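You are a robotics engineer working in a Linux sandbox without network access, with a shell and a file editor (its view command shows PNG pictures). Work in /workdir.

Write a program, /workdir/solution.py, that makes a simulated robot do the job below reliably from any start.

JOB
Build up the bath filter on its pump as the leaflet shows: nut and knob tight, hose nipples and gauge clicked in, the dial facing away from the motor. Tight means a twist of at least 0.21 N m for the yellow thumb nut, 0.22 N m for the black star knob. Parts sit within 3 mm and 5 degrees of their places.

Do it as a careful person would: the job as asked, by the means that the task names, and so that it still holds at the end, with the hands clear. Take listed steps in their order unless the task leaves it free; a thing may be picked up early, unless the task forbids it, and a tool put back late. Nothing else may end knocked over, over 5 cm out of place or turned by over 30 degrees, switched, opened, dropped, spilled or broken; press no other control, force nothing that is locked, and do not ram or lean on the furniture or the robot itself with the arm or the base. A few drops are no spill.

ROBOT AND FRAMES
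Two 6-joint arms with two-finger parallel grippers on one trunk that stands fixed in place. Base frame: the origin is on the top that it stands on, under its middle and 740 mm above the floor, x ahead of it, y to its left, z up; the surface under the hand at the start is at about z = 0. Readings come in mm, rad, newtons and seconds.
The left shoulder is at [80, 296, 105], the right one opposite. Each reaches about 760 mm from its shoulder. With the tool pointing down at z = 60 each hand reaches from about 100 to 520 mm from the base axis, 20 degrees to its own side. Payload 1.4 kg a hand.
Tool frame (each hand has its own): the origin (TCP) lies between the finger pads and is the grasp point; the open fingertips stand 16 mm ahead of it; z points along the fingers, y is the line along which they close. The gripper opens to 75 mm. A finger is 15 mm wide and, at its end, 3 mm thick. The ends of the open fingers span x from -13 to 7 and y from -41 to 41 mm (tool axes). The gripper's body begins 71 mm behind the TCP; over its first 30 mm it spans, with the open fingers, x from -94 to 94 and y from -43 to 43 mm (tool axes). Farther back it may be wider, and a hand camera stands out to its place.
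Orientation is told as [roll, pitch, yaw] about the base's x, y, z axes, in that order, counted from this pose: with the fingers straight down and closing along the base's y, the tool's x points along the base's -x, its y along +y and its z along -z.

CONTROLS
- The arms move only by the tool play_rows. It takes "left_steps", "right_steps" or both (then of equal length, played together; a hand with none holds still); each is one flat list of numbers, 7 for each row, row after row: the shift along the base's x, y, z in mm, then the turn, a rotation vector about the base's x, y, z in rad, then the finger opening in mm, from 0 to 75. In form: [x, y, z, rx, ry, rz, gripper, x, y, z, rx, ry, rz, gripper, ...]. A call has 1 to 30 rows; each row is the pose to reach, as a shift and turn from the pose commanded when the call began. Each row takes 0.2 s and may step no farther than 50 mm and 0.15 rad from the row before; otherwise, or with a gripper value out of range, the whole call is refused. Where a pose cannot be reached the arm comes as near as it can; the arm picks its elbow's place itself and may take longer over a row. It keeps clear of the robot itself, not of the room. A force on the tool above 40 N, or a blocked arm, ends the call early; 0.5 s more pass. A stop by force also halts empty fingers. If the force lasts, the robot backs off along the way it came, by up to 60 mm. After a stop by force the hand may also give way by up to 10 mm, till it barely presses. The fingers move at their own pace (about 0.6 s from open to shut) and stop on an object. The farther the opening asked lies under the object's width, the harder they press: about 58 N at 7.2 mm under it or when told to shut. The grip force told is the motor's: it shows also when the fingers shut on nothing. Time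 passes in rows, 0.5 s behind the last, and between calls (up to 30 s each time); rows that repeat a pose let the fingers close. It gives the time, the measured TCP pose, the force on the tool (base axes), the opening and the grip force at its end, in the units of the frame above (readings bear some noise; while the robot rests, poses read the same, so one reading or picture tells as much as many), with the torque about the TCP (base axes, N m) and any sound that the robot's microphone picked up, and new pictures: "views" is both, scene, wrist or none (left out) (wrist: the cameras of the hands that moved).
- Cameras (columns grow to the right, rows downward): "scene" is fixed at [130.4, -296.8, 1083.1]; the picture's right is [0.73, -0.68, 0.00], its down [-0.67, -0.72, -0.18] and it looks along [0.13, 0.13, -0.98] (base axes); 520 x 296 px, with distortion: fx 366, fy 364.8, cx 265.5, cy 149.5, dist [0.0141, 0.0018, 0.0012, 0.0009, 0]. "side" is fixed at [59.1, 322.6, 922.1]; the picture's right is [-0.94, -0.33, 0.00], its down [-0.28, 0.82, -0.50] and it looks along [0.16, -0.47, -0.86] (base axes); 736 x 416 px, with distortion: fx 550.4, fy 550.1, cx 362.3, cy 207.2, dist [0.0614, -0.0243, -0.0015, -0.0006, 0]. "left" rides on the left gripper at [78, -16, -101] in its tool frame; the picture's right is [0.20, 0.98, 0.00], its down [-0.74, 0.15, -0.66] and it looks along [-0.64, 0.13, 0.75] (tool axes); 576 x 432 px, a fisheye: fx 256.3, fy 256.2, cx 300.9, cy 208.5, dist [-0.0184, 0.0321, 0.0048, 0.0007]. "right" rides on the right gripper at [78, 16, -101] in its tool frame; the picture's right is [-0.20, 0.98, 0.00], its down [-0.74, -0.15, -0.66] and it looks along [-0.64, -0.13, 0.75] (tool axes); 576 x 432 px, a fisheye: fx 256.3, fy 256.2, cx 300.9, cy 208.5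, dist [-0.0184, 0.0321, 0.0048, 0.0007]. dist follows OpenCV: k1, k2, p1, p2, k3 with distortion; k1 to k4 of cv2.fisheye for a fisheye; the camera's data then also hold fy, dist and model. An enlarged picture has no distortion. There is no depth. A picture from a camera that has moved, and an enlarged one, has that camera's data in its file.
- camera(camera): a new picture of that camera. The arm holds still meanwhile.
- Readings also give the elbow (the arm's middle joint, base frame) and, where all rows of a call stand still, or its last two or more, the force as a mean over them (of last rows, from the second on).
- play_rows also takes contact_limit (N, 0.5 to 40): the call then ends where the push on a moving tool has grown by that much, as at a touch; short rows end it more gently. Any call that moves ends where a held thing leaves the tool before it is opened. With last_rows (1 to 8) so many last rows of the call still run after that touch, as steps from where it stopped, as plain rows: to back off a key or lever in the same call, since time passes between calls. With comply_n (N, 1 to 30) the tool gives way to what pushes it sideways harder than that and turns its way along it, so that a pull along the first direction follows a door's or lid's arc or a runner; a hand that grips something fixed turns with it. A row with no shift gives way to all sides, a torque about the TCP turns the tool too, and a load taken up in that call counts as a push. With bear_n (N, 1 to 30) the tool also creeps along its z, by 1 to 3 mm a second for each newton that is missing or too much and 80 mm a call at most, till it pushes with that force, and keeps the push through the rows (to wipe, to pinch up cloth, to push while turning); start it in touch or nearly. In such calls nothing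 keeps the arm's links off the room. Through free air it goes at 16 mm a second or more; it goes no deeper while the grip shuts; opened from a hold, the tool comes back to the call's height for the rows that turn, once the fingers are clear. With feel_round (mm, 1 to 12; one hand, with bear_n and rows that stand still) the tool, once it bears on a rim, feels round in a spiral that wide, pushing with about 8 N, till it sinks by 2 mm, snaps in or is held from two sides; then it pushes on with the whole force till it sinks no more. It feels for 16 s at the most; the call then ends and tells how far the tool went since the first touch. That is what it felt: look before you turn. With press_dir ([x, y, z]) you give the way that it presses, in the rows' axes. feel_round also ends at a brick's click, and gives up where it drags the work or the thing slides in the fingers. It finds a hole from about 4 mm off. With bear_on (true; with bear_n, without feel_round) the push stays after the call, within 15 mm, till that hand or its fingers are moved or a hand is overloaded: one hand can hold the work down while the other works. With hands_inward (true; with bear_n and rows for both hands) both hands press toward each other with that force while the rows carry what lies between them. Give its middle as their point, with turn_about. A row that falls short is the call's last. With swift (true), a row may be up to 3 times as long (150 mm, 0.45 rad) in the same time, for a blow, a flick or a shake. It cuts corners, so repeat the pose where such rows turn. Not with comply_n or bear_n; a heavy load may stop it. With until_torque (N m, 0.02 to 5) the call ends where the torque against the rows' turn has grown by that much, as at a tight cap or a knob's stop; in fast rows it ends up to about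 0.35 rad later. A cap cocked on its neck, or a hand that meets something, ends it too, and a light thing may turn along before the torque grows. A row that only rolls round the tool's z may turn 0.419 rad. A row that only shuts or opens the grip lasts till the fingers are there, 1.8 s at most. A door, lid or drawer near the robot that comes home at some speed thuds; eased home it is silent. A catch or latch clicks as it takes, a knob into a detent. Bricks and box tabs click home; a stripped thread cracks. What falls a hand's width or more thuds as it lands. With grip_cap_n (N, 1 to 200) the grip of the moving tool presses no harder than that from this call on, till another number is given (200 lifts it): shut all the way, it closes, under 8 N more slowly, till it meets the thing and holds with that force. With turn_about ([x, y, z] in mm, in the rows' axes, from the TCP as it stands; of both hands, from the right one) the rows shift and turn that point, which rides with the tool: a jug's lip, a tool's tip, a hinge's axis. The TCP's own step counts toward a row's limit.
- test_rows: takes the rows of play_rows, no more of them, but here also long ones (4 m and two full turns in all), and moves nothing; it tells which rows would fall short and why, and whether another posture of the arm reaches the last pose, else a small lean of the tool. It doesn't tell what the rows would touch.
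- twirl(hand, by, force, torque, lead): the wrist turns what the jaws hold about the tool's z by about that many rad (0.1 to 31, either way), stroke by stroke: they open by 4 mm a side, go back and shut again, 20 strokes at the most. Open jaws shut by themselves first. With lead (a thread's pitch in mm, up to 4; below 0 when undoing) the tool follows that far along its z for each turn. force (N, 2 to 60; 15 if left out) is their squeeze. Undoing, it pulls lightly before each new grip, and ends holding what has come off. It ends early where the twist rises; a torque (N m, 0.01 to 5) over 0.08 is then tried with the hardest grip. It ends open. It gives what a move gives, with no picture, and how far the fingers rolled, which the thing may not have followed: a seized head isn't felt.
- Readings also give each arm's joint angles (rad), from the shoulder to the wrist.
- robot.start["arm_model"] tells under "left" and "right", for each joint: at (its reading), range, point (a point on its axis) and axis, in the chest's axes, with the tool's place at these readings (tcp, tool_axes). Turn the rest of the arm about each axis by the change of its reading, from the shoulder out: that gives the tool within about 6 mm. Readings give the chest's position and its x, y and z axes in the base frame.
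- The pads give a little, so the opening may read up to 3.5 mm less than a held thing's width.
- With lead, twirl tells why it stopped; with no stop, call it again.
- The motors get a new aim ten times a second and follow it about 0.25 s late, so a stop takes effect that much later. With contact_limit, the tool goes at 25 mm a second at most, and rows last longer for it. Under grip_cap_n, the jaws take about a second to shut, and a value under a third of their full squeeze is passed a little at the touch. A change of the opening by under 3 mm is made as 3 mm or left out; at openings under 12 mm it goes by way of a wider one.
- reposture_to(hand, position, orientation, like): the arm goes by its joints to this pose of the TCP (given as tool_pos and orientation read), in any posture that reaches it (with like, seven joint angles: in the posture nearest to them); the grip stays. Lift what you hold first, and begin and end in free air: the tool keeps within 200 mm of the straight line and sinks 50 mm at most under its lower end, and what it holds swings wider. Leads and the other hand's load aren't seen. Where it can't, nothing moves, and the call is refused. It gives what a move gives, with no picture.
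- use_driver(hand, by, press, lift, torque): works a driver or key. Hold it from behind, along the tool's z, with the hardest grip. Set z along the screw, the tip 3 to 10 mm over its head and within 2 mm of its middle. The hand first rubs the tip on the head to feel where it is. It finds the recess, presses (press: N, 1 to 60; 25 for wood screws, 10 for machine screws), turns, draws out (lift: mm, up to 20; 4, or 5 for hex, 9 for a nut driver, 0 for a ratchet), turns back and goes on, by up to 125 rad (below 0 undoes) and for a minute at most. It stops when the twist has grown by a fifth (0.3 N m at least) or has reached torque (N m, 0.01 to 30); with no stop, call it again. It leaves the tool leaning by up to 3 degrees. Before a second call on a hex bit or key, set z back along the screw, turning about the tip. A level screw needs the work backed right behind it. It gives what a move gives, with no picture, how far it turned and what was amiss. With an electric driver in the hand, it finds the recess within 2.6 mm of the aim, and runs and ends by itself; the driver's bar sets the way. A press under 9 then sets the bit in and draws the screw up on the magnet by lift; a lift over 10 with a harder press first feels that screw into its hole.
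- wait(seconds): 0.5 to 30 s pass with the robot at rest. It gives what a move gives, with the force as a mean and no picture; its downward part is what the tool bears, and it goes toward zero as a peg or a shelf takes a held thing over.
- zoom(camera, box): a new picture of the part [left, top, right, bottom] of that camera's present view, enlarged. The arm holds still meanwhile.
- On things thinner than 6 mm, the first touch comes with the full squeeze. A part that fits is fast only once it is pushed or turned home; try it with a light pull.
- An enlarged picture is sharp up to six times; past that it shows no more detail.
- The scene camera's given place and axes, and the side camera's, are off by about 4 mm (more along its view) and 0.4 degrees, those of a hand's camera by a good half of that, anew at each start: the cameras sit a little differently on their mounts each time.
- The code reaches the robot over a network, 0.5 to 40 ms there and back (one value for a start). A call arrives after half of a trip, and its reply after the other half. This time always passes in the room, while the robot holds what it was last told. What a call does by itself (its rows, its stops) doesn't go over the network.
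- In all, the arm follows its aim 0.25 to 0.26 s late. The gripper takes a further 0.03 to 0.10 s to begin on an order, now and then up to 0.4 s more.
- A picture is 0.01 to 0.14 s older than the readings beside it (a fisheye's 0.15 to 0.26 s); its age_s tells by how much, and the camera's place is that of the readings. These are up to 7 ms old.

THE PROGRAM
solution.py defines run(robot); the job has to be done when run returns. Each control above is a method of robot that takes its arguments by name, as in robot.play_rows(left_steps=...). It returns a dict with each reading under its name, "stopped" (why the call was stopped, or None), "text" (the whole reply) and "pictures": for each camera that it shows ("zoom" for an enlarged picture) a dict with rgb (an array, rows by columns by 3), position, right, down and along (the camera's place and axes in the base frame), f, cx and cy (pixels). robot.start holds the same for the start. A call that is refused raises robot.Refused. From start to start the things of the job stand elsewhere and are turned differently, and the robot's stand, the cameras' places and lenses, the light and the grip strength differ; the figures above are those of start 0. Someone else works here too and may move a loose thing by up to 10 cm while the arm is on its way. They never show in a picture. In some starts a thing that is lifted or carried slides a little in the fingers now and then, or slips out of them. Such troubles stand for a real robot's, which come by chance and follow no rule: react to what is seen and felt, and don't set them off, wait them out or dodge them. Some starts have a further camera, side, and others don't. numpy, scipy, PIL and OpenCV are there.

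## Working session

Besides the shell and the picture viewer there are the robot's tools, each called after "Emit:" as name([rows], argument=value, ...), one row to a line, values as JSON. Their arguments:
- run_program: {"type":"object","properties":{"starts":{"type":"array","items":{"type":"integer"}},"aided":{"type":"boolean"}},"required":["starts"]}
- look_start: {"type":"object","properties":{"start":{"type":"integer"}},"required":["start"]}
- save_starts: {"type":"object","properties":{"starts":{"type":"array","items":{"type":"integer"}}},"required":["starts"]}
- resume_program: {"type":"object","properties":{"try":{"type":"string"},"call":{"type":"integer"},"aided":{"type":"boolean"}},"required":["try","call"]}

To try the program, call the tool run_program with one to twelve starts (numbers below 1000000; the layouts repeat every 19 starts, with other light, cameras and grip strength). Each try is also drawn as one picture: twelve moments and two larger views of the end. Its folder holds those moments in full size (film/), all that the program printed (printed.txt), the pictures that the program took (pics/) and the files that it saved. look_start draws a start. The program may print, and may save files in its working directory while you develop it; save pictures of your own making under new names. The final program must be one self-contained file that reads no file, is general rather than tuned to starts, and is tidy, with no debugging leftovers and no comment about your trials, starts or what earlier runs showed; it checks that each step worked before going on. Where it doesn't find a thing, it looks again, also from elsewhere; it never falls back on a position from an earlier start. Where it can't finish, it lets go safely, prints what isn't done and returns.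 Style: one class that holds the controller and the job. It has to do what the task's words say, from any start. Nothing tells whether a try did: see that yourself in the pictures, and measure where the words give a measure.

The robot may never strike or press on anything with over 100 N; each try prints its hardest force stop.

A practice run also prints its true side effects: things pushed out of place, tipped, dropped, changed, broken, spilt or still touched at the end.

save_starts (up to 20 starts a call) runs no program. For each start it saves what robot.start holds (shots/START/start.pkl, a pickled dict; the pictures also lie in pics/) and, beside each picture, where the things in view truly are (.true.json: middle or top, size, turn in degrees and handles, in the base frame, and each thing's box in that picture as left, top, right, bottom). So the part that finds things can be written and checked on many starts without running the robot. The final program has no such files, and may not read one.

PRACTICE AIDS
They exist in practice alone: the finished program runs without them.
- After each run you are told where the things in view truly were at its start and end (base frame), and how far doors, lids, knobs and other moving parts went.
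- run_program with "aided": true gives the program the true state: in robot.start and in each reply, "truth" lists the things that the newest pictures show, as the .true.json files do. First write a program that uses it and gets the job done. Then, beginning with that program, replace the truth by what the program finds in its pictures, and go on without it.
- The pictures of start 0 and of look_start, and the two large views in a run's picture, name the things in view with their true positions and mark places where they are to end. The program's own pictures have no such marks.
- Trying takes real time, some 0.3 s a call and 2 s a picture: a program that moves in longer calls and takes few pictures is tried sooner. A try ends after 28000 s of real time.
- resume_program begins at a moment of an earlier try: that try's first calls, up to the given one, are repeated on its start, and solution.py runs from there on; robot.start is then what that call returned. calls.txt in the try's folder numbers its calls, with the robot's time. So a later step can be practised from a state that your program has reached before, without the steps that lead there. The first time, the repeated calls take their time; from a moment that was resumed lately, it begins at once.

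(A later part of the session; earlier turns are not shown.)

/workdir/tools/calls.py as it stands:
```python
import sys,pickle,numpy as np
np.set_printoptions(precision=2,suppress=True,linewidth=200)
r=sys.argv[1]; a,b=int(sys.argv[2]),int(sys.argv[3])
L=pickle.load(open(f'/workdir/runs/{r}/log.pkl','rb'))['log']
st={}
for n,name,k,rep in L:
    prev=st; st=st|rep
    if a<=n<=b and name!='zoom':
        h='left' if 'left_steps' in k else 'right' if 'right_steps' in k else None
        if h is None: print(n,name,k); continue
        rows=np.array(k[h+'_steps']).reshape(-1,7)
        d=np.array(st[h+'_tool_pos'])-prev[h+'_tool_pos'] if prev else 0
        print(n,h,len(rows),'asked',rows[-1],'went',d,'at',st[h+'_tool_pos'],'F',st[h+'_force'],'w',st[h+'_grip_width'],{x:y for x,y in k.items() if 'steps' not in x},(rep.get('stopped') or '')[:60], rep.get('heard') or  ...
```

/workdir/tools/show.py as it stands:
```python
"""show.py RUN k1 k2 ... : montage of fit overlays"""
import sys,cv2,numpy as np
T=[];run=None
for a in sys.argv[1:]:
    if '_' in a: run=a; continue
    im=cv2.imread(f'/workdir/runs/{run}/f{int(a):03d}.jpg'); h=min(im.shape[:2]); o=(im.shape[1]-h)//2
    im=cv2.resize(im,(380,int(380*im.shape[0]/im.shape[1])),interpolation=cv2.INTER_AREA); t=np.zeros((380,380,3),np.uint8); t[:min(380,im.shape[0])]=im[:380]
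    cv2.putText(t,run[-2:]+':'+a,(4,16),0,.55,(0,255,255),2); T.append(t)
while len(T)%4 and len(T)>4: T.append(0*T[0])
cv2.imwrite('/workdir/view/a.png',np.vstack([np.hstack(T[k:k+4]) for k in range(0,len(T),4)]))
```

```bash
cd /workdir && python tools/calls.py 029_start7 33 42 | cut -c1-250; python tools/calls.py 029_start26 50 60 | cut -c1-250; sed -n '66,80p' runs/029_start26/v.txt | cut -c1-260; python tools/show.py 029_start7 4 5 6 7 029_start26 4 5 6 7 8 9 10 11
```

```text
33 left 21 asked [ 491.82  -80.49 -174.64   -0.39   -0.27    0.47   75.  ] went [0. 0. 0.] at [214.2, 308.7, 211.2] F [0.2, -1.3, 0.9] w 27.0 {}  
34 left 21 asked [ 525.25  -68.17 -140.11   -0.39   -0.27    0.47    0.  ] went [ 525.3  -67.7 -137.2] at [739.5, 241.0, 74.0] F [2.9, 0.4, 0.8] w 0.0 {}  
36 left 4 asked [ -1.04  -9.98 -16.46  -0.    -0.    -0.     0.  ] went [ -2.9 -10.4 -20.7] at [736.6, 230.6, 53.3] F [7.5, -1.1, 0.5] w 0.0 {}  
37 left 3 asked [ 1.86  0.42  4.24  0.   -0.   -0.    0.  ] went [ 2.7 -0.1  8.5] at [739.3, 230.5, 61.8] F [-6.3, 1.9, 0.0] w 0.0 {}  
38 left 3 asked [-0.84  0.52 -4.26  0.    0.01 -0.    0.  ] went [-0.5  0.6 -4.6] at [738.8, 231.1, 57.2] F [-0.4, 0.6, 1.0] w 0.0 {}  
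40 left 5 asked [  6.36   3.22 -19.25   0.     0.     0.     0.  ] went [  6.9   2.4 -19.1] at [745.7, 233.5, 38.1] F [-6.6, 0.5, 0.3] w 0.0 {}  
41 left 17 asked [-41.34 -15.53   0.3   -0.    -0.    -0.     0.  ] went [-32.4 -17.  -20.8] at [713.3, 216.5, 17.3] F [10.2, -1.7, 2.3] w 0.0 {'bear_n': 3, 'press_dir': [0, 0, -1]}  
42 left 3 asked [-0.04 -0.07 35.14 -0.   -0.   -0.    0.  ] went [-9.5  1.6 22. ] at [703.8, 218.1, 39.3] F [-1.1, 0.7, -2.6] w 0.0 {}  
51 left 5 asked [  7.08   6.66 -20.66   0.     0.    -0.     0.  ] went [  5.6   7.4 -20.7] at [746.1, 232.4, 38.2] F [-6.9, -0.2, 0.0] w 0.0 {}  
52 left 3 asked [ 0.68 -0.36 -0.14  0.    0.   -0.    0.  ] went [ 0.9 -0.6  0.2] at [747.0, 231.8, 38.4] F [-7.7, -0.3, -0.4] w 0.0 {}  
53 left 17 asked [-34.04 -28.95   0.44  -0.    -0.     0.     0.  ] went [-21.7 -27.5 -21.7] at [725.3, 204.3, 16.7] F [7.4, 0.1, 1.5] w 0.0 {'bear_n': 3, 'press_dir': [0, 0, -1]}  
54 left 3 asked [-0.06 -0.14 35.18 -0.   -0.   -0.    0.  ] went [-12.5  -1.5  17.1] at [712.8, 202.8, 33.8] F [6.9, 0.0, -2.8] w 0.0 {}  
55 left 17 asked [-500.62  104.88  180.57    0.39    0.26   -0.48   75.  ] went [0. 0. 0.] at [712.8, 202.8, 33.8] F [6.9, 0.0, -2.8] w 0.0 {}  
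56 left 20 asked [-500.62  104.88  180.57    0.39    0.26   -0.48    0.  ] went [-500.8  105.9  182.6] at [212.0, 308.7, 216.4] F [0.6, -1.7, 2.0] w 0.0 {}  
parts blue nipple 549,116 1.07 h-50 | light disc 19,108 0.99 | blue disc 198,-108 0.98 | blue disc 253,144 0.98 | blue disc 107,-76 0.98 | light lid 615,-118 0.97 | light disc -109,148 0.97 | yellow nut 214,-29 0.97 | dark disc 125,139 0.92 | red nipple 466,15
pump [342.25  33.2 ] 90 leaflet True
parts blue nipple 549,116 1.07 h-50 | light disc 19,108 0.98 | blue disc 198,-108 0.98 | blue disc 107,-76 0.98 | blue disc 253,144 0.98 | light lid 615,-118 0.97 | light disc -109,148 0.97 | yellow nut 214,-29 0.97 | dark disc 125,139 0.92 | red nipple 466,15
pump [342.25  33.2 ] 90 leaflet True
parts blue nipple 549,116 1.08 h-50 | light disc 19,108 0.98 | blue disc 198,-108 0.98 | blue disc 253,144 0.98 | blue disc 107,-76 0.98 | light lid 615,-118 0.97 | yellow nut 214,-29 0.97 | light disc -109,148 0.97 | dark disc 125,139 0.92 | red nipple 466,15
   [299] TEXT right hand would fall short: row 14, 24 (row 14: the arm can't take that pose from this posture; short by 4.0 mm and 0.017 rad; another posture of the arm reaches the last pose)
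   [301] TEXT right hand out of reach, approached as far as the arm can: row 5 (row 5: joint 4 at its end (1 is at the shoulder); short by 19.0 mm and 0.052 rad)
!! gauge: the right arm was held up: it fell short
   [305] TEXT right hand would fall short: row 2, 3, 4, 5, 6, 7, 8, 9, 10, 11, 12, 13, 14, 15, 16, 17, 18, 19, 20, 21, 22, 23, 24, 25, 26, 27, 28, 29, 30 (row 2: joint 4 at its end (1 is at the shoulder); short by 27.0 mm and 0.105 rad; another posture of the 
   [306] TEXT right hand out of reach, approached as far as the arm can: row 2 (row 2: joint 4 at its end (1 is at the shoulder); short by 27.0 mm and 0.105 rad)
   [307] TEXT right hand out of reach, approached as far as the arm can: row 1 (row 1: joint 4 at its end (1 is at the shoulder); short by 16.0 mm and 0.105 rad)
!! gauge: the right arm was held up: it fell short
   [308] TEXT right hand would fall short: row 1, 2, 3, 4, 5, 6, 7, 8, 9, 10, 11, 12, 13, 14, 15, 16, 17, 18, 19, 20, 21, 22, 23, 24, 25, 26, 27, 28, 29, 30 (row 1: joint 4 at its end (1 is at the shoulder); short by 15.0 mm and 0.07 rad; another posture of th
   [309] TEXT right hand out of reach, approached as far as the arm can: row 1 (row 1: joint 4 at its end (1 is at the shoulder); short by 15.0 mm and 0.07 rad)
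   [310] TEXT right hand out of reach, approached as far as the arm can: row 1 (row 1: joint 4 at its end (1 is at the shoulder); short by 13.0 mm and 0.105 rad)
```

View /workdir/view/a.png

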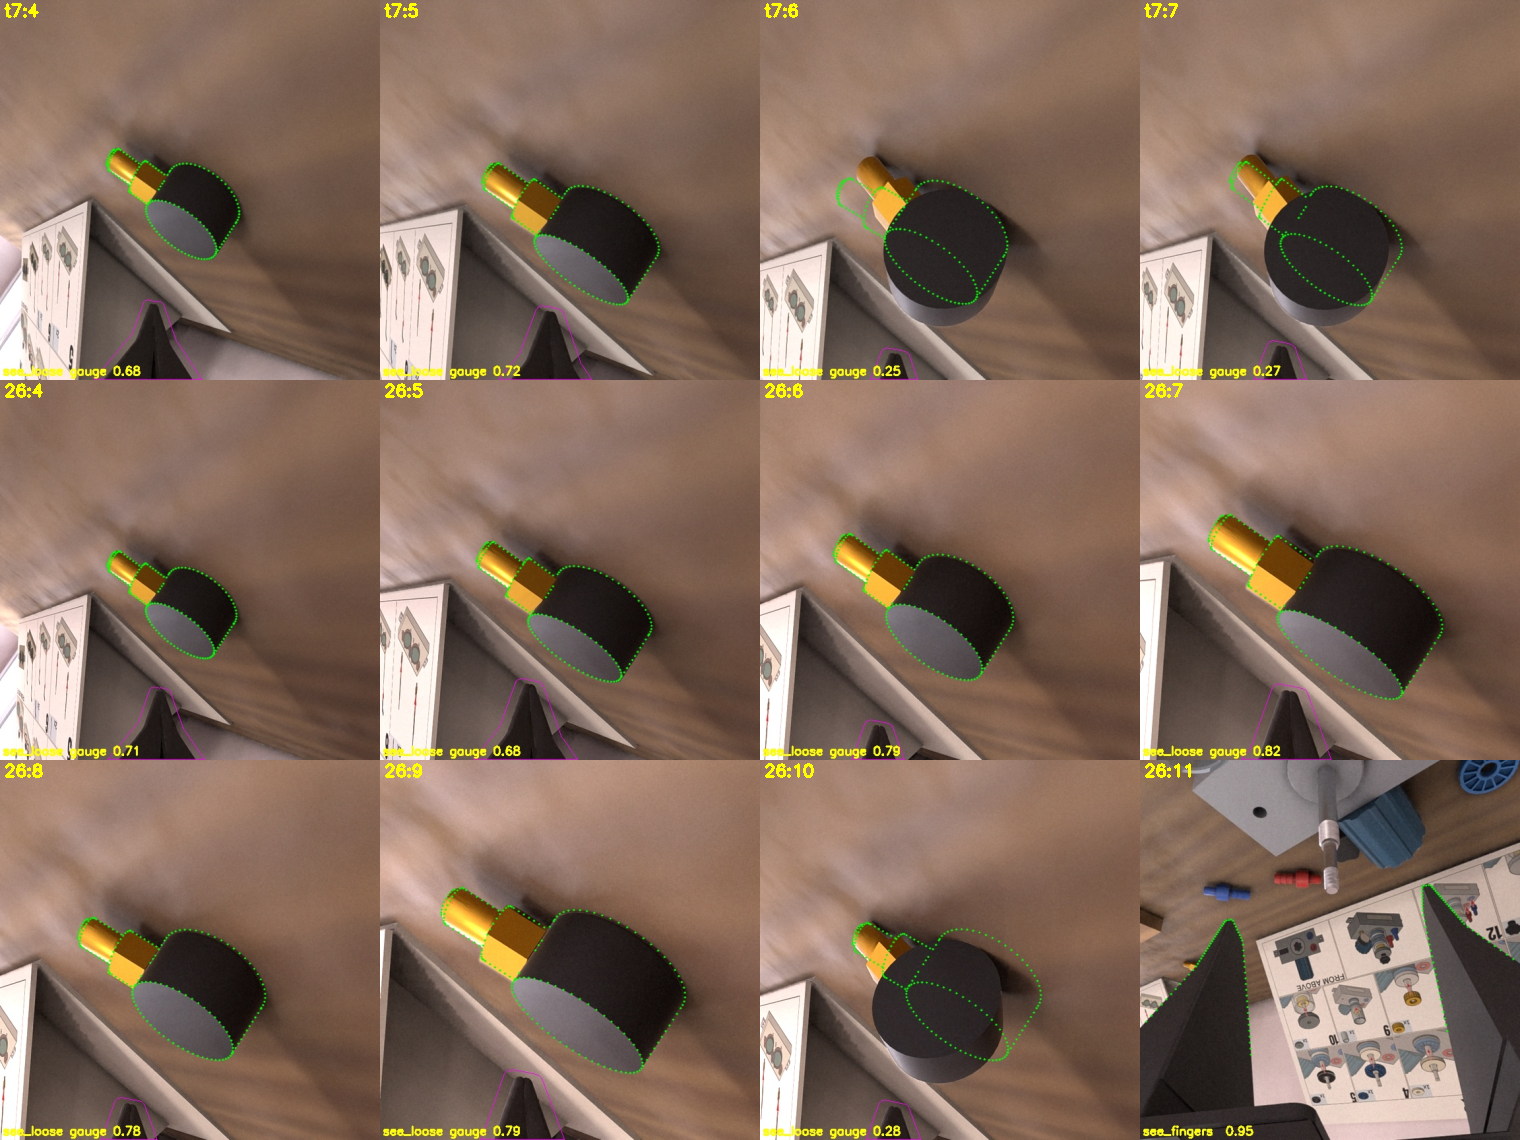

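```bash
cd /workdir; ls; wc -l dev/p*.py; cat /tmp/r1.txt | tail -50; ls runs | tail -20
```

```text
dev
pics
runs
shots
solution.py
start0
tools
view
   182 dev/p1_math.py
   271 dev/p2_vision.py
   173 dev/p3_shapes.py
   158 dev/p4_kinds.py
   170 dev/p4b_find.py
   445 dev/p5_builder.py
   139 dev/p6_plan.py
   211 dev/p7_survey.py
   269 dev/p8_handle.py
    66 dev/p9_job.py
  2084 total
0 L7 OK  | max 24.0 t=508 cpu 139
1 L9 OK  | max 16.0 t=474 cpu 68
2 L0 OK  | max 17.0 t=453 cpu 75
3 L0 OK  | max 18.0 t=504 cpu 67
4 L14 OK  | max 14.0 t=501 cpu 76
5 L13 OK  | max 14.0 t=439 cpu 52
6 L8 OK  | max 15.0 t=469 cpu 43
7 L0 OK  | max 17.0 t=539 cpu 699
8 L14 OK  | max 15.0 t=442 cpu 58
9 L8 OK  | max 13.0 t=465 cpu 68
10 L16 OK  | max 27.0 t=524 cpu 58
11 L2 OK  | max 15.0 t=498 cpu 60
12 L12 OK  | max 15.0 t=509 cpu 89
027_start36
027_start37
028_start38
028_start41
028_start42
028_start45
028_start46
028_start49
028_start50
028_start51
028_start52
028_start53
028_start54
028_start56
029_start26
029_start41
029_start45
029_start52
029_start56
029_start7
```

```bash
cd /workdir; cp -r dev tools/dev_029; cat dev/p1_math.py; cat dev/p5_builder.py
```

```text
"""Builds up the bath filter on its pump, as the leaflet shows.

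Lengths are in mm and angles in rad. A pose is a 4 x 4 matrix in the base frame.
"""
from types import SimpleNamespace

import cv2
import numpy as np
from scipy import ndimage
from scipy.sparse.csgraph import dijkstra
from scipy.spatial.transform import Rotation

DEG = np.pi / 180
UP = np.array([0.0, 0.0, 1.0])
HANDS = ("left", "right")
PLAN_STEP = 1.5


# Poses

def rotation(vector):
    return Rotation.from_rotvec(vector).as_matrix()


def rotvec(matrix):
    return Rotation.from_matrix(matrix).as_rotvec()


def pose(place=(0, 0, 0), axes=np.eye(3)):
    result = np.eye(4)
    result[:3, :3], result[:3, 3] = axes, place
    return result


def flat_pose(x, y, z, yaw):
    return pose((x, y, z), rotation(UP * yaw))


def invert(frame):
    return pose(-frame[:3, :3].T @ frame[:3, 3], frame[:3, :3].T)


def carry(frame, points):
    return np.asarray(points, float) @ frame[:3, :3].T + frame[:3, 3]


def nudged(frame, step):
    """The frame shifted by step[:3] and turned about its own origin by step[3:]."""
    return pose(frame[:3, 3] + step[:3], rotation(step[3:]) @ frame[:3, :3])


def shifted(frame, shift):
    return pose(frame[:3, 3] + shift, frame[:3, :3])


def swung(frame, about, turn):
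    """The frame turned by a rotation vector about a point."""
    spin = rotation(turn)
    return pose(about + spin @ (frame[:3, 3] - about), spin @ frame[:3, :3])


def step_between(start, end):
    return np.r_[end[:3, 3] - start[:3, 3], rotvec(end[:3, :3] @ start[:3, :3].T)]


def size(step):
    return np.linalg.norm(step[:3]) + 40 * np.linalg.norm(step[3:])


def lever(arm):
    """Maps a small step of a body to the step of its point that lies `arm` away."""
    result = np.eye(6)
    result[:3, 3:] = np.cross(np.eye(3), arm).T
    return result


def both(axes):
    return np.kron(np.eye(2), axes)


def unit(vector):
    return vector / (np.linalg.norm(vector, axis=-1, keepdims=True) + 1e-12)


def bearing(vector):
    return np.arctan2(vector[1], vector[0])


def heading(yaw):
    return np.array([np.cos(yaw), np.sin(yaw), 0.0])


def wrapped(angle, period=2 * np.pi):
    return (angle + period / 2) % period - period / 2


def tool_yaw(tool):
    return bearing(tool[:3, 1]) - np.pi / 2


def tool_axes(yaw, lean):
    """Fingers closing level, leaning from straight down toward the heading `yaw`."""
    return rotation(UP * yaw) @ rotation([0, -lean, 0]) @ np.diag([-1.0, 1.0, -1.0])


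# The arm: swing, shoulder, elbow, wrist pitch, wrist yaw and roll

SHOULDER = (20.0, 105.0)
UPPER_ARM = 264.0
FOREARM = (245.0, 60.0)
WRIST_LINK = 74.05
WRIST_TO_TCP = np.array([44.07, 0.0, 166.3])
LEVEL_TOOL = np.array([[0.0, 0, 1], [0, 1, 0], [-1, 0, 0]])
JOINT_RANGE = np.array([[-2.58, 2.58], [-1.535, 2.05], [0.04, 3.05], [-1.535, 1.535],
                        [-1.535, 1.535], [-2.055, 2.055]])


def forward(base, joints):
    """The tool's pose, and a point on each joint's axis with that axis, for an arm that stands at `base`."""
    swing, shoulder, elbow, pitch, yaw, roll = joints
    out, side = heading(swing), heading(swing + np.pi / 2)
    slope = shoulder + elbow - np.pi / 2
    points = [0 * UP, SHOULDER[0] * out + SHOULDER[1] * UP]
    points.append(points[1] + UPPER_ARM * (np.sin(shoulder) * out + np.cos(shoulder) * UP))
    points.append(points[2] + FOREARM[0] * (np.cos(slope) * out - np.sin(slope) * UP)
                  + FOREARM[1] * (np.sin(slope) * out + np.cos(slope) * UP))
    ahead = np.cos(slope + pitch) * out - np.sin(slope + pitch) * UP
    above = np.sin(slope + pitch) * out + np.cos(slope + pitch) * UP
    wrist = points[3] + WRIST_LINK * ahead
    along = np.cos(yaw) * ahead - np.sin(yaw) * side
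    across = np.sin(yaw) * ahead + np.cos(yaw) * side
    axes = np.array([np.sin(roll) * across - np.cos(roll) * above,
                     np.cos(roll) * across + np.sin(roll) * above, along]).T
    return (base @ pose(wrist + axes @ WRIST_TO_TCP, axes), carry(base, points + [wrist, wrist]),
            np.array([UP, side, side, side, -above, along]) @ base[:3, :3].T)


def inverse(base, tool):
    """The joint angles for a pose of the tool; None beyond the arm's length."""
    tool = invert(base) @ tool
    wrist = tool[:3, 3] - tool[:3, :3] @ WRIST_TO_TCP
    swing = bearing(wrist)
    out, side = heading(swing), heading(swing + np.pi / 2)
    along = tool[:3, 2]
    dip = np.arctan2(-along[2], along @ out)
    yaw = -np.arcsin(np.clip(along @ side, -1, 1))
    above = np.sin(dip) * out + np.cos(dip) * UP
    roll = np.arctan2(tool[:3, 1] @ above, -tool[:3, 0] @ above)
    reach = wrist @ out - SHOULDER[0] - WRIST_LINK * np.cos(dip)
    rise = wrist[2] - SHOULDER[1] + WRIST_LINK * np.sin(dip)
    forearm = np.hypot(*FOREARM)
    cosine = (reach ** 2 + rise ** 2 - UPPER_ARM ** 2 - forearm ** 2) / (2 * UPPER_ARM * forearm)
    if abs(cosine) > 0.995:
        return None
    bend = np.arccos(cosine)
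    shoulder = np.arctan2(reach, rise) - np.arctan2(forearm * np.sin(bend), UPPER_ARM + forearm * cosine)
    elbow = bend + np.arctan2(FOREARM[1], FOREARM[0])
    return np.array([swing, shoulder, elbow, dip - (shoulder + elbow - np.pi / 2), yaw, roll])


def joint_room(joints):
    """How far the joints stay from their limits; below 0 where the pose is out of reach."""
    if joints is None:
        return -1.0
    return min((joints - JOINT_RANGE[:, 0]).min(), (JOINT_RANGE[:, 1] - joints).min())


def joint_errors(joints):
    """Maps an arm's unknowns (six zero errors, three gives under weight) to joint errors."""
    tool, points, axes = forward(np.eye(4), joints)
    centres = np.array([points[1:3].mean(0), points[2:4].mean(0), points[4], points[4] + 70 * tool[:3, 2]])
    weights = np.array([15.0, 10.0, 8.0, 7.0])
    result = np.c_[np.eye(6), np.zeros((6, 3))]
    for k in range(3):
        arms = np.cross(centres[k:] - points[k + 1], -UP) @ axes[k + 1]
        result[k + 1, 6 + k] = weights[k:] @ arms / 1000
    return result


def jacobian(base, joints, point):
    _, points, axes = forward(base, joints)
    return np.vstack([np.cross(axes, point - points).T, axes.T])


CLEAR = 5.5
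TIGHT = 25.0
FEW_EDGES = 40
SURE = 0.6
RESTING = (0.0, -0.9, 2.1, 1.2, 0.0, 0.0)
LOOK_NOISE = np.diag([0.7, 0.7, 0.7, 0.0025, 0.0025, 0.0025]) ** 2


class Builder:
    """Controls the two arms and does the job."""

    def __init__(self, robot):
        self.robot = robot
        self.troubles = (RuntimeError, ValueError, IndexError, cv2.error, robot.Refused)
        self.state = {key: value for key, value in robot.start.items() if key != "pictures"}
        self.lens = {name: {key: value for key, value in picture.items() if key != "rgb"} | {
            "size": picture["rgb"].shape[1::-1]} for name, picture in robot.start["pictures"].items()}
        self.foot = {hand: np.r_[robot.start["arm_model"][hand]["point"][0][:2], 0.0] for hand in HANDS}
        self.base = {hand: pose(self.foot[hand]) for hand in HANDS}
        self.mount = {hand: invert(self.reading(hand)) @ camera_pose(self.lens[hand]) for hand in HANDS}
        self.aimed = {hand: self.reading(hand) for hand in HANDS}
        self.opening = dict.fromkeys(HANDS, OPEN)
        self.load = dict.fromkeys(HANDS)
        # Unknowns of each arm (nine of its joints, six of its camera, five of its base), then three of the pump.
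        own = [0.022] * 6 + [0.0012, 0.002, 0.006] + [2.2] * 3 + [0.005] * 3 + [6, 4, 1.5, 0.006, 0.009]
        shared = [0] * 15 + [0, 0, 1.5, 0.006, 0.02]
        self.errors = np.zeros(43)
        self.doubt = np.diag(np.square(own + own + [12, 9, 0.03]))
        self.doubt[:40, :40] += np.kron(np.ones((2, 2)), np.diag(np.square(shared)))
        self.pump = None
        self.leaflet = None
        self.scene_error = np.eye(4)
        self.parts = []
        self.refuted = []
        self.bare = np.zeros(len(SPOTS), bool)
        self.shunned = {hand: [] for hand in HANDS}
        self.steps = list(STEPS)
        self.calibrated = set()
        self.clicked = False

    # Where the arms truly are

    def reading(self, hand):
        axes = Rotation.from_euler("xyz", self.state[hand + "_orientation"]).as_matrix()
        return pose(self.state[hand + "_tool_pos"], axes @ np.diag([-1.0, 1.0, -1.0]))

    @staticmethod
    def unknowns(hand):
        return 20 * HANDS.index(hand) + np.arange(20)

    def joint_error(self, hand, joints):
        return joint_errors(joints) @ self.errors[self.unknowns(hand)[:9]]

    def joints(self, hand):
        read = inverse(pose(self.foot[hand]), self.reading(hand))
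        return read + self.joint_error(hand, read)

    def tool(self, hand):
        return forward(self.base[hand], self.joints(hand))[0]

    def as_read(self, hand, tool):
        joints = inverse(self.base[hand], tool)
        if joints is None:
            raise RuntimeError("a pose is out of reach")
        read = joints - self.joint_error(hand, joints)
        return forward(pose(self.foot[hand]), joints - self.joint_error(hand, read))[0]

    def eye(self, hand):
        """The hand's camera in its tool frame."""
        return nudged(self.mount[hand], self.errors[self.unknowns(hand)[9:15]])

    def camera(self, hand):
        return self.tool(hand) @ self.eye(hand)

    def width(self, hand):
        return self.state[hand + "_grip_width"]

    # Moving

    def call(self, control, **arguments):
        reply = getattr(self.robot, control)(**arguments)
        self.state.update({key: value for key, value in reply.items() if key != "pictures"})
        self.clicked |= any(sound in (reply.get("heard") or "") for sound in ("snap", "click"))
        return reply

    def play(self, hand, poses, opening=None, pace=45.0, spin=0.14, still=0, **options):
        """Goes through the poses in straight lines. Gives why it was stopped, or None."""
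        if opening is not None:
            self.opening[hand] = float(np.clip(opening, 0, OPEN))
        # Each move ends a little off at random, so only half of a small miss is counted.
        start, rows = self.reading(hand), []
        miss = step_between(start, self.aimed[hand])
        if size(miss) < 2.6:
            start = nudged(start, miss / 2)
        targets = [self.as_read(hand, tool) for tool in poses]
        targets += targets[-1:] * still
        self.aimed[hand] = targets[-1]
        while targets:
            last = rows[-1] if rows else np.zeros(6)
            step = step_between(start, targets[0]) - last
            count = int(np.ceil(max(np.linalg.norm(step[:3]) / pace, np.linalg.norm(step[3:]) / spin, 0.5)))
            rows.append(last + step / count)
            if count == 1:
                targets.pop(0)
            if not targets or len(rows) == 30 or np.linalg.norm(rows[-1][3:]) > 2.6:
                steps = np.c_[rows, np.full(len(rows), self.opening[hand])].ravel().tolist()
                stopped = self.call("play_rows", **{hand + "_steps": steps}, **options)["stopped"]
                if stopped:
                    self.aimed[hand] = self.reading(hand)
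                    return stopped
                start, rows = nudged(start, rows[-1]), []
        return None

    def settle(self, hand, tool, tolerance=1.3, tries=3, **options):
        """Goes straight to a pose and takes out what the soft joints leave."""
        for _ in range(tries):
            stopped = self.play(hand, [tool], still=2, **options)
            if stopped or size(step_between(self.tool(hand), tool)) < tolerance:
                break
        return stopped

    def grip(self, hand, opening, **options):
        rows = 2 + int(abs(opening - self.width(hand)) / 25) + 4 * (opening < self.width(hand))
        return self.play(hand, [self.tool(hand)], opening, still=rows, **options)

    # Keeping clear

    def solids(self, hand, but=None, folded=False):
        """All that this hand has to keep clear of, with the other arm as it is or folded."""
        solids = stand_solids(self.foot, 1000)
        if self.pump is not None:
            solids += bench_solids(self.pump) + pump_solids(self.pump)
        if self.leaflet is not None:
            solids += leaflet_solids(self.leaflet)
        for part in self.parts:
            if part is not but and not any(part is load for load in self.load.values()):
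                solids += shape_solids(part.kind, part.pose, 0 if part.fitted else 3)
        other = HANDS[hand == "left"]
        tool, points, _ = forward(self.base[other], RESTING if folded else self.joints(other))
        balls = np.vstack([link_probes(points), np.c_[carry(tool, [(-10, 0, -15), (-44, 0, -90), (60, 0, -110)]),
                                                     [55, 75, 45]]])
        return packed(solids + [post(pose(centre), radius + 10, -radius - 10, radius + 10) for *centre, radius in balls])

    def probes(self, hand, opening, kind=None, grip=None):
        probes = hand_probes(opening, self.mount[hand][:3, 3])
        if kind is None:
            return probes
        load = shape_probes(kind)
        return np.vstack([probes, np.c_[carry(grip, load[:, :3]), load[:, 3]]])

    def clearances(self, hand, joints, probes, solids):
        """The gaps between the arm and each solid, and last between its hand and its own upper arm."""
        tool, points, _ = forward(self.base[hand], joints)
        balls = np.c_[carry(tool, probes[:, :3]), probes[:, 3]]
        links = link_probes(points)
        own = np.linalg.norm(balls[:, None, :3] - links[:4, :3], axis=2) - balls[:, 3:] - links[:4, 3]
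        return np.r_[gaps(solids, np.vstack([balls, links[3:]])), own.min()]

    def crowding(self, hand, tools, probes, solids):
        """How near a run of poses comes to things, the stand above all; infinite where it touches one."""
        cost, berth = 0.0, np.where(np.arange(len(solids[0]) + 1) < 6, 38, 22)
        for tool in tools:
            clear = self.clearances(hand, inverse(self.base[hand], tool), probes, solids)
            if clear.min() < CLEAR - 2.5:
                return np.inf
            cost = max(cost, (np.maximum(berth - clear, 0) ** 2).sum() / 100 + TIGHT * (clear.min() < CLEAR))
        return cost

    def strain(self, hand, tool):
        """What speaks against the posture for a pose; infinite where it is out of reach."""
        joints = inverse(self.base[hand], tool)
        room = -1 if joints is None else joint_room(joints - self.errors[self.unknowns(hand)[:6]])
        if room < 0.02:
            return np.inf
        return ((max(0.3 - room, 0) / 0.12) ** 2 + TIGHT * (room < 0.06) + (max(joints[2] - 2.55, 0) / 0.3) ** 2
                + (max(0.9 - joints[2], 0) / 0.15) ** 2 + 0.4 * joints[5] ** 2
                + sum(60 * np.exp(-((joints - other) ** 2).sum() / 0.08) for other in self.shunned[hand]))

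    def unseen(self, hand, tools, kind, frame, solids):
        """The share of a part that the solids hide from the hand's camera, for each pose of the tool."""
        eyes = np.array([carry(tool, self.mount[hand][:3, 3]) for tool in tools])
        return np.mean([blocked(solids, point, eyes) for point in carry(frame, landmarks(kind))], 0)

    def easiest(self, hand, runs, probes, solids, extra=0.0):
        """The cost and the number of the easiest of several runs of poses."""
        strains = np.array([max(self.strain(hand, tool) for tool in run) for run in runs]) + extra
        best = (np.inf, 0)
        for k in np.argsort(strains):
            if strains[k] < best[0]:
                best = min(best, (strains[k] + self.crowding(hand, runs[k], probes, solids), k))
        return best

    def lifts(self, hand, joints, scatter):
        """Raised postures near the given one, and so many more that are scattered round it."""
        tool = forward(self.base[hand], joints)[0]
        away = tool[:3, 3] - self.foot[hand]
        yaw, reach = tool_yaw(tool), np.hypot(*away[:2])
        lean = np.arctan2(tool[:3, 2] @ heading(yaw), -tool[2, 2])
        poses = [shifted(tool, UP * rise) for rise in (40, 90, 150)]
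        poses += [pose(tool[:3, 3] + UP * rise, tool_axes(yaw, lean + more))
                  for rise, more in ((90, 0.35), (170, 0.6))]
        poses += [pose(self.foot[hand] + heading(bearing(away)) * np.clip(reach, 250, far) + UP * height,
                       tool_axes(bearing(away), tilt * DEG))
                  for far, height, tilt in ((400, 215, 30), (270, 215, 30), (400, 290, 50), (280, 330, 55))]
        postures = [inverse(self.base[hand], each) for each in poses]
        postures += [joints - (0, back, back, 0, 0, 0) for back in (0.12, 0.3)]
        postures += list(joints + np.random.default_rng(0).normal(0, 0.35, (scatter, 6)))
        return [np.clip(each, *(JOINT_RANGE + (0.09, -0.09)).T) for each in postures if each is not None]

    def route(self, hand, goal, probes, solids, margin, scatter):
        """The tool's poses along a way to the goal (joint angles) that keeps the margin, or None."""
        start = self.joints(hand)
        nodes = [start, goal] + [node for end in (start, goal) for node in self.lifts(hand, end, scatter)
                                 if self.clearances(hand, node, probes, solids).min() > margin]
        places = np.array([forward(self.base[hand], node)[0][:3, 3] for node in nodes])
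        ends = [self.clearances(hand, node, probes, solids) for node in nodes[:2]]
        lengths = 1.5 + np.maximum(np.abs(np.array(nodes)[:, None] - nodes).max(2) / 0.12,
                                   np.linalg.norm(places[:, None] - places, axis=2) / 40)
        known = {}

        def passable(a, b):
            for joints in np.linspace(nodes[a], nodes[b], int(2.5 * lengths[a, b])):
                from_ends = np.linalg.norm(forward(self.base[hand], joints)[0][:3, 3] - places[:2], axis=1)
                wanted = np.minimum(margin, np.minimum(*(end - 2 + margin * way / 120
                                                         for end, way in zip(ends, from_ends))))
                if (self.clearances(hand, joints, probes, solids) < wanted).any():
                    return False
            return True

        while True:
            total, before = dijkstra(lengths, indices=0, return_predecessors=True)
            if not np.isfinite(total[1]):
                return None
            way = [1]
            while way[0]:
                way.insert(0, before[way[0]])
            for a, b in zip(way, way[1:]):
                if not known.setdefault((a, b), (a, b) in known or passable(a, b)):
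                    lengths[a, b] = lengths[b, a] = np.inf
                    break
            else:
                return [forward(self.base[hand], joints)[0] for a, b in zip(way, way[1:])
                        for joints in np.linspace(nodes[a], nodes[b], int(lengths[a, b]) + 1)[1:]]

    def passes(self, hand, tools):
        """Whether the robot lets the arm pass the rest of itself on the way through these poses."""
        rows = [np.zeros(7)]
        for k in np.linspace(len(tools) - 1, 0, min(len(tools), 30)).astype(int)[::-1]:
            step = step_between(self.reading(hand), self.as_read(hand, tools[k]))
            turn = min(step[3:], step[3:] - 2 * np.pi * unit(step[3:]), key=lambda each: np.linalg.norm(each - rows[-1][3:6]))
            rows.append(np.r_[step[:3], turn, OPEN])
        return "would meet" not in self.robot.test_rows(**{hand + "_steps": np.ravel(rows[1:]).tolist()})["text"]

    def shun(self, hand, tool):
        self.shunned[hand].append(inverse(self.base[hand], tool))

    def try_travel(self, hand, tool, opening=None, then=()):
        """Takes the hand to a pose in free air. False where there is no way to it and on to the poses `then`."""
        load = self.load[hand]
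        widest = max(self.width(hand), opening or 0)
        probes = self.probes(hand, widest, *((load.kind, load.grip) if load else ()))
        goal = inverse(self.base[hand], tool)
        if goal is None:
            return False
        for margin, scatter in ((24, 0), (15, 0), (30, 60), (15, 60), (8, 0), (8, 150)):
            way = self.route(hand, goal, probes, self.solids(hand), margin, scatter)
            if way is not None and self.passes(hand, [*way, *then]):
                break
        else:
            self.shun(hand, tool)
            return False
        stopped = self.play(hand, way, opening, still=3)
        miss = step_between(self.tool(hand), tool)
        if stopped or np.linalg.norm(miss[:3]) > 25 or np.linalg.norm(miss[3:]) > 0.15:
            self.shun(hand, tool)
            raise RuntimeError(f"the {hand} arm was held up: {stopped or 'it fell short'}")
        if np.linalg.norm(miss[:3]) > 3:
            self.settle(hand, tool, 3, 2)
        return True

    def travel(self, hand, tool, opening=None, then=()):
        """Takes the hand to a pose in free air, if need be with the other arm swung aside."""
        if self.try_travel(hand, tool, opening, then):
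            return
        other = HANDS[hand == "left"]
        aside = [self.aloft(other, swing, 250, 30) for swing in (1.1, 0.8, 1.5, 0.5) if self.load[other] is None]
        if not (self.stretch(other, aside) and self.try_travel(hand, tool, opening, then)):
            raise RuntimeError(f"there is no clear way for the {hand} arm")

    def holds(self, hand):
        return abs(self.width(hand) - self.load[hand].width) < 5

    # Looking

    def look(self, hand, centre, radius):
        """An enlarged picture of a ball of space, with what the hand hides marked."""
        lens, camera = self.lens[hand], self.camera(hand)
        pixel = project(lens, camera, centre)[0]
        half = max(lens["f"] * np.arctan2(radius, np.linalg.norm(centre - camera[:3, 3])), 40)
        half = min(half, lens["size"][1] / 2)
        pixel = np.clip(pixel, half, np.array(lens["size"]) - half)
        picture = self.call("zoom", camera=hand, box=np.r_[pixel - half, pixel + half].tolist())["pictures"]["zoom"]
        view = make_view(picture, self.camera(hand))
        view.hand, view.tool = hand, self.tool(hand)
        return view

    def hide(self, view, but=None):
        """Marks what the hand and its load hide, and what the pump and the other parts hide of the part `but`."""
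        load, hulls = self.load[view.hand], hand_hulls(self.width(view.hand))
        if load is not None and load is not but and load.kind != "sleeve":
            hulls += [carry(load.grip, hull) for hull in hull_points(SHAPES[load.kind])]
        cover(view, [carry(view.tool, hull) for hull in hulls])
        if but is not None and but is not load:
            others = [part for part in self.parts if part is not but and (part.fitted or part.kind != "sleeve")
                      and not (part.kind == but.kind == "disc" and part.fitted and but.fitted)]
            view.screens = screens(pump_solids(self.pump)
                                   + [solid for part in others for solid in shape_solids(part.kind, part.pose)])

    def slopes(self, hand, point):
        """How a thing at this point seems to move with each unknown of the arm that looks at it."""
        joints = self.joints(hand)
        slopes = np.zeros((6, len(self.errors)))
        slopes[:, self.unknowns(hand)] = -np.c_[
            jacobian(self.base[hand], joints, point) @ joint_errors(joints),
            lever(point - self.camera(hand)[:3, 3]) @ both(self.tool(hand)[:3, :3]),
            lever(point - self.foot[hand])[:, :5]]
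        return slopes

    def learn(self, slopes, spread, found):
        """Takes a fit into the unknowns (a Kalman update)."""
        gain = self.doubt @ slopes.T @ np.linalg.inv(spread)
        self.errors += gain @ found.step
        self.doubt -= gain @ (spread - found.spread) @ gain.T
        for hand in HANDS:
            self.base[hand] = nudged(pose(self.foot[hand]), np.r_[self.errors[self.unknowns(hand)[15:]], 0])
        if self.pump is not None:
            x, y, turn = self.errors[-3:]
            change = shifted(swung(np.eye(4), self.pump[:3, 3], UP * turn), (x, y, 0))
            self.pump, self.scene_error, self.errors[-3:] = change @ self.pump, change @ self.scene_error, 0
            self.leaflet = None if self.leaflet is None else change @ self.leaflet
            for part in self.parts:
                part.pose = change @ part.pose

    def see_fingers(self, hand):
        """Finds how the camera sits on the hand, from the open fingers."""
        for _ in range(2):
            view = self.look(hand, carry(self.tool(hand), (0, 0, -5)), 62)
            view.camera = invert(view.tool) @ view.camera
            slopes = np.zeros((6, len(self.errors)))
            slopes[:, self.unknowns(hand)[9:15]] = -lever(-self.eye(hand)[:3, 3])
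            spread = slopes @ self.doubt @ slopes.T + np.diag([0.3] * 3 + [0.004] * 3) ** 2
            found = best_fit(view, lambda eye: finger_edges(self.width(hand)), np.eye(4), spread, 7, 0.85, 6)
            if found.support > 0.6:
                self.learn(slopes, spread, found)
                return True
        return False

    def see_pump(self, hand):
        """The pump's pose as this hand sees it from where it is, or None."""
        view = self.look(hand, carry(self.pump, (0, 0, DECK)), 115)
        self.hide(view)
        slopes = self.slopes(hand, self.pump[:3, 3])
        slopes[[0, 1, 5], [-3, -2, -1]] = 1
        spread = slopes @ self.doubt @ slopes.T + LOOK_NOISE
        doubt = np.sqrt(np.trace(spread[:3, :3]))
        standing = screens(pump_solids(np.eye(4))[3:] + [solid for part in self.parts if part.fitted for solid
                                                         in shape_solids(part.kind, invert(self.pump) @ part.pose)])
        found = best_fit(view, lambda eye: DECK_EDGES[~blocked(standing, eye, DECK_EDGES[:, :3])], self.pump, spread,
                         4 + 2 * doubt, SUPPORT["pump"], 16, min(2 + doubt / 3, 6))
        if found.support < 0.8 * SUPPORT["pump"] or found.count < 25:
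            return None
        self.learn(slopes, spread, found)
        return self.camera(hand) @ invert(view.camera) @ found.pose

    def see_loose(self, hand, part, doubt):
        """Finds a part on the bench near where it is thought to be. False where it is plainly not there."""
        kind, centre = part.kind, middle(part)
        slopes = self.slopes(hand, part.pose[:3, 3])
        spread = slopes @ self.doubt @ slopes.T + LOOK_NOISE
        search = 2 * doubt + 2 * np.sqrt(np.trace(spread[:3, :3]))
        view = self.look(hand, centre, SIZE[kind] + search)
        self.hide(view, part)
        turning = lever(part.pose[:3, 3] - centre)[:, 5] * doubt * (0.06 if kind == "knob" else 0.025)
        rolling = np.r_[0, 0, 0, part.pose[:3, 2]] * 0.02 * (kind == "gauge")
        spread += np.diag([doubt, doubt, 0, 0, 0, 0]) ** 2 * 4 + np.outer(turning, turning) + np.outer(rolling, rolling)
        if len(seen_edges(view, edges_of(kind), part.pose)[0]) < FEW_EDGES:
            return True
        found = best_fit(view, edges_of(kind), part.pose, spread, search, SUPPORT[kind], 12)
        if found.support < FAIR * SUPPORT[kind]:
            return False
        if found.support > 0.9 * SUPPORT[kind]:
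            self.learn(slopes, spread, found)
        if kind == "disc" and mirrors(view, found.pose) is not None:
            part.shiny = mirrors(view, found.pose)
        if kind == "gauge":
            found.pose = stem_turned(view, found.pose)
        part.pose = self.camera(hand) @ invert(view.camera) @ found.pose
        return True

    def see_load(self, hand):
        """Finds how the part sits in the fingers: about as it was taken, unless it has plainly slid."""
        part = self.load[hand]
        part.pose, sound = self.tool(hand) @ part.grip, SUPPORT[part.kind]
        view = self.look(hand, middle(part), SIZE[part.kind] + 10)
        self.hide(view, part)
        view.camera = invert(view.tool) @ view.camera
        pads = lever(part.taken[:3, 3] - (2, 0, 10))
        still, slid = (pads @ np.diag([slide, 0.4, slide, 0.006, pivot, 0.006]) ** 2 @ pads.T
                       for slide, pivot in ((0.7, 0.015), (4.0, 0.15)))
        found = best_fit(view, edges_of(part.kind), part.taken, still, 2.5, sound + 0.1, 4)
        if found.support < sound + 0.1:
            other = best_fit(view, edges_of(part.kind), part.taken, slid, 12, 0.9, 12)
            if other.support > max(found.support + 0.15, sound + 0.05):
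                found, part.taken = other, other.pose
        if found.support < FAIR * sound:
            return False
        part.grip = found.pose
        return True

    def see_seat(self, hand, step):
        """The place of a step's part as this hand sees it from where it is."""
        pump = self.see_pump(hand)
        return (self.pump if pump is None else pump) @ pose(step.seat)

    def see_standing(self, hand, part, seat, rises):
        """How far over its seat a part that was let go stands, or None where it is plainly not there."""
        kind = part.kind
        if kind in FITTINGS:
            rises = (*rises, *(rise for rise in (0.5, 4, 7.5) if abs(rise - rises[0]) > 1.5))
        guesses = [flat_pose(*seat[:3, 3] + UP * rise, bearing(part.pose[:3, 0])) for rise in rises]
        part.pose = guesses[0]
        view = self.look(hand, middle(part), SIZE[kind] + 14)
        self.hide(view, part)
        if len(seen_edges(view, edges_of(kind), part.pose)[0]) < FEW_EDGES:
            return rises[0]
        spread = np.diag([0.7, 0.7, 1.5, 0.012, 0.012, {"knob": 0.35, "gauge": 0.15}.get(kind, 0.001)]) ** 2
        fits = [best_fit(view, edges_of(kind), guess, spread, 2, SUPPORT[kind], 2 if kind == "disc" else 8)
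                for guess in guesses]
        found = max(fits, key=lambda each: each.support + 0.04 * (each is fits[0]))
        if found.support < FAIR * SUPPORT[kind]:
            return None
        part.pose = found.pose
        return found.pose[2, 3] - seat[2, 3]
```

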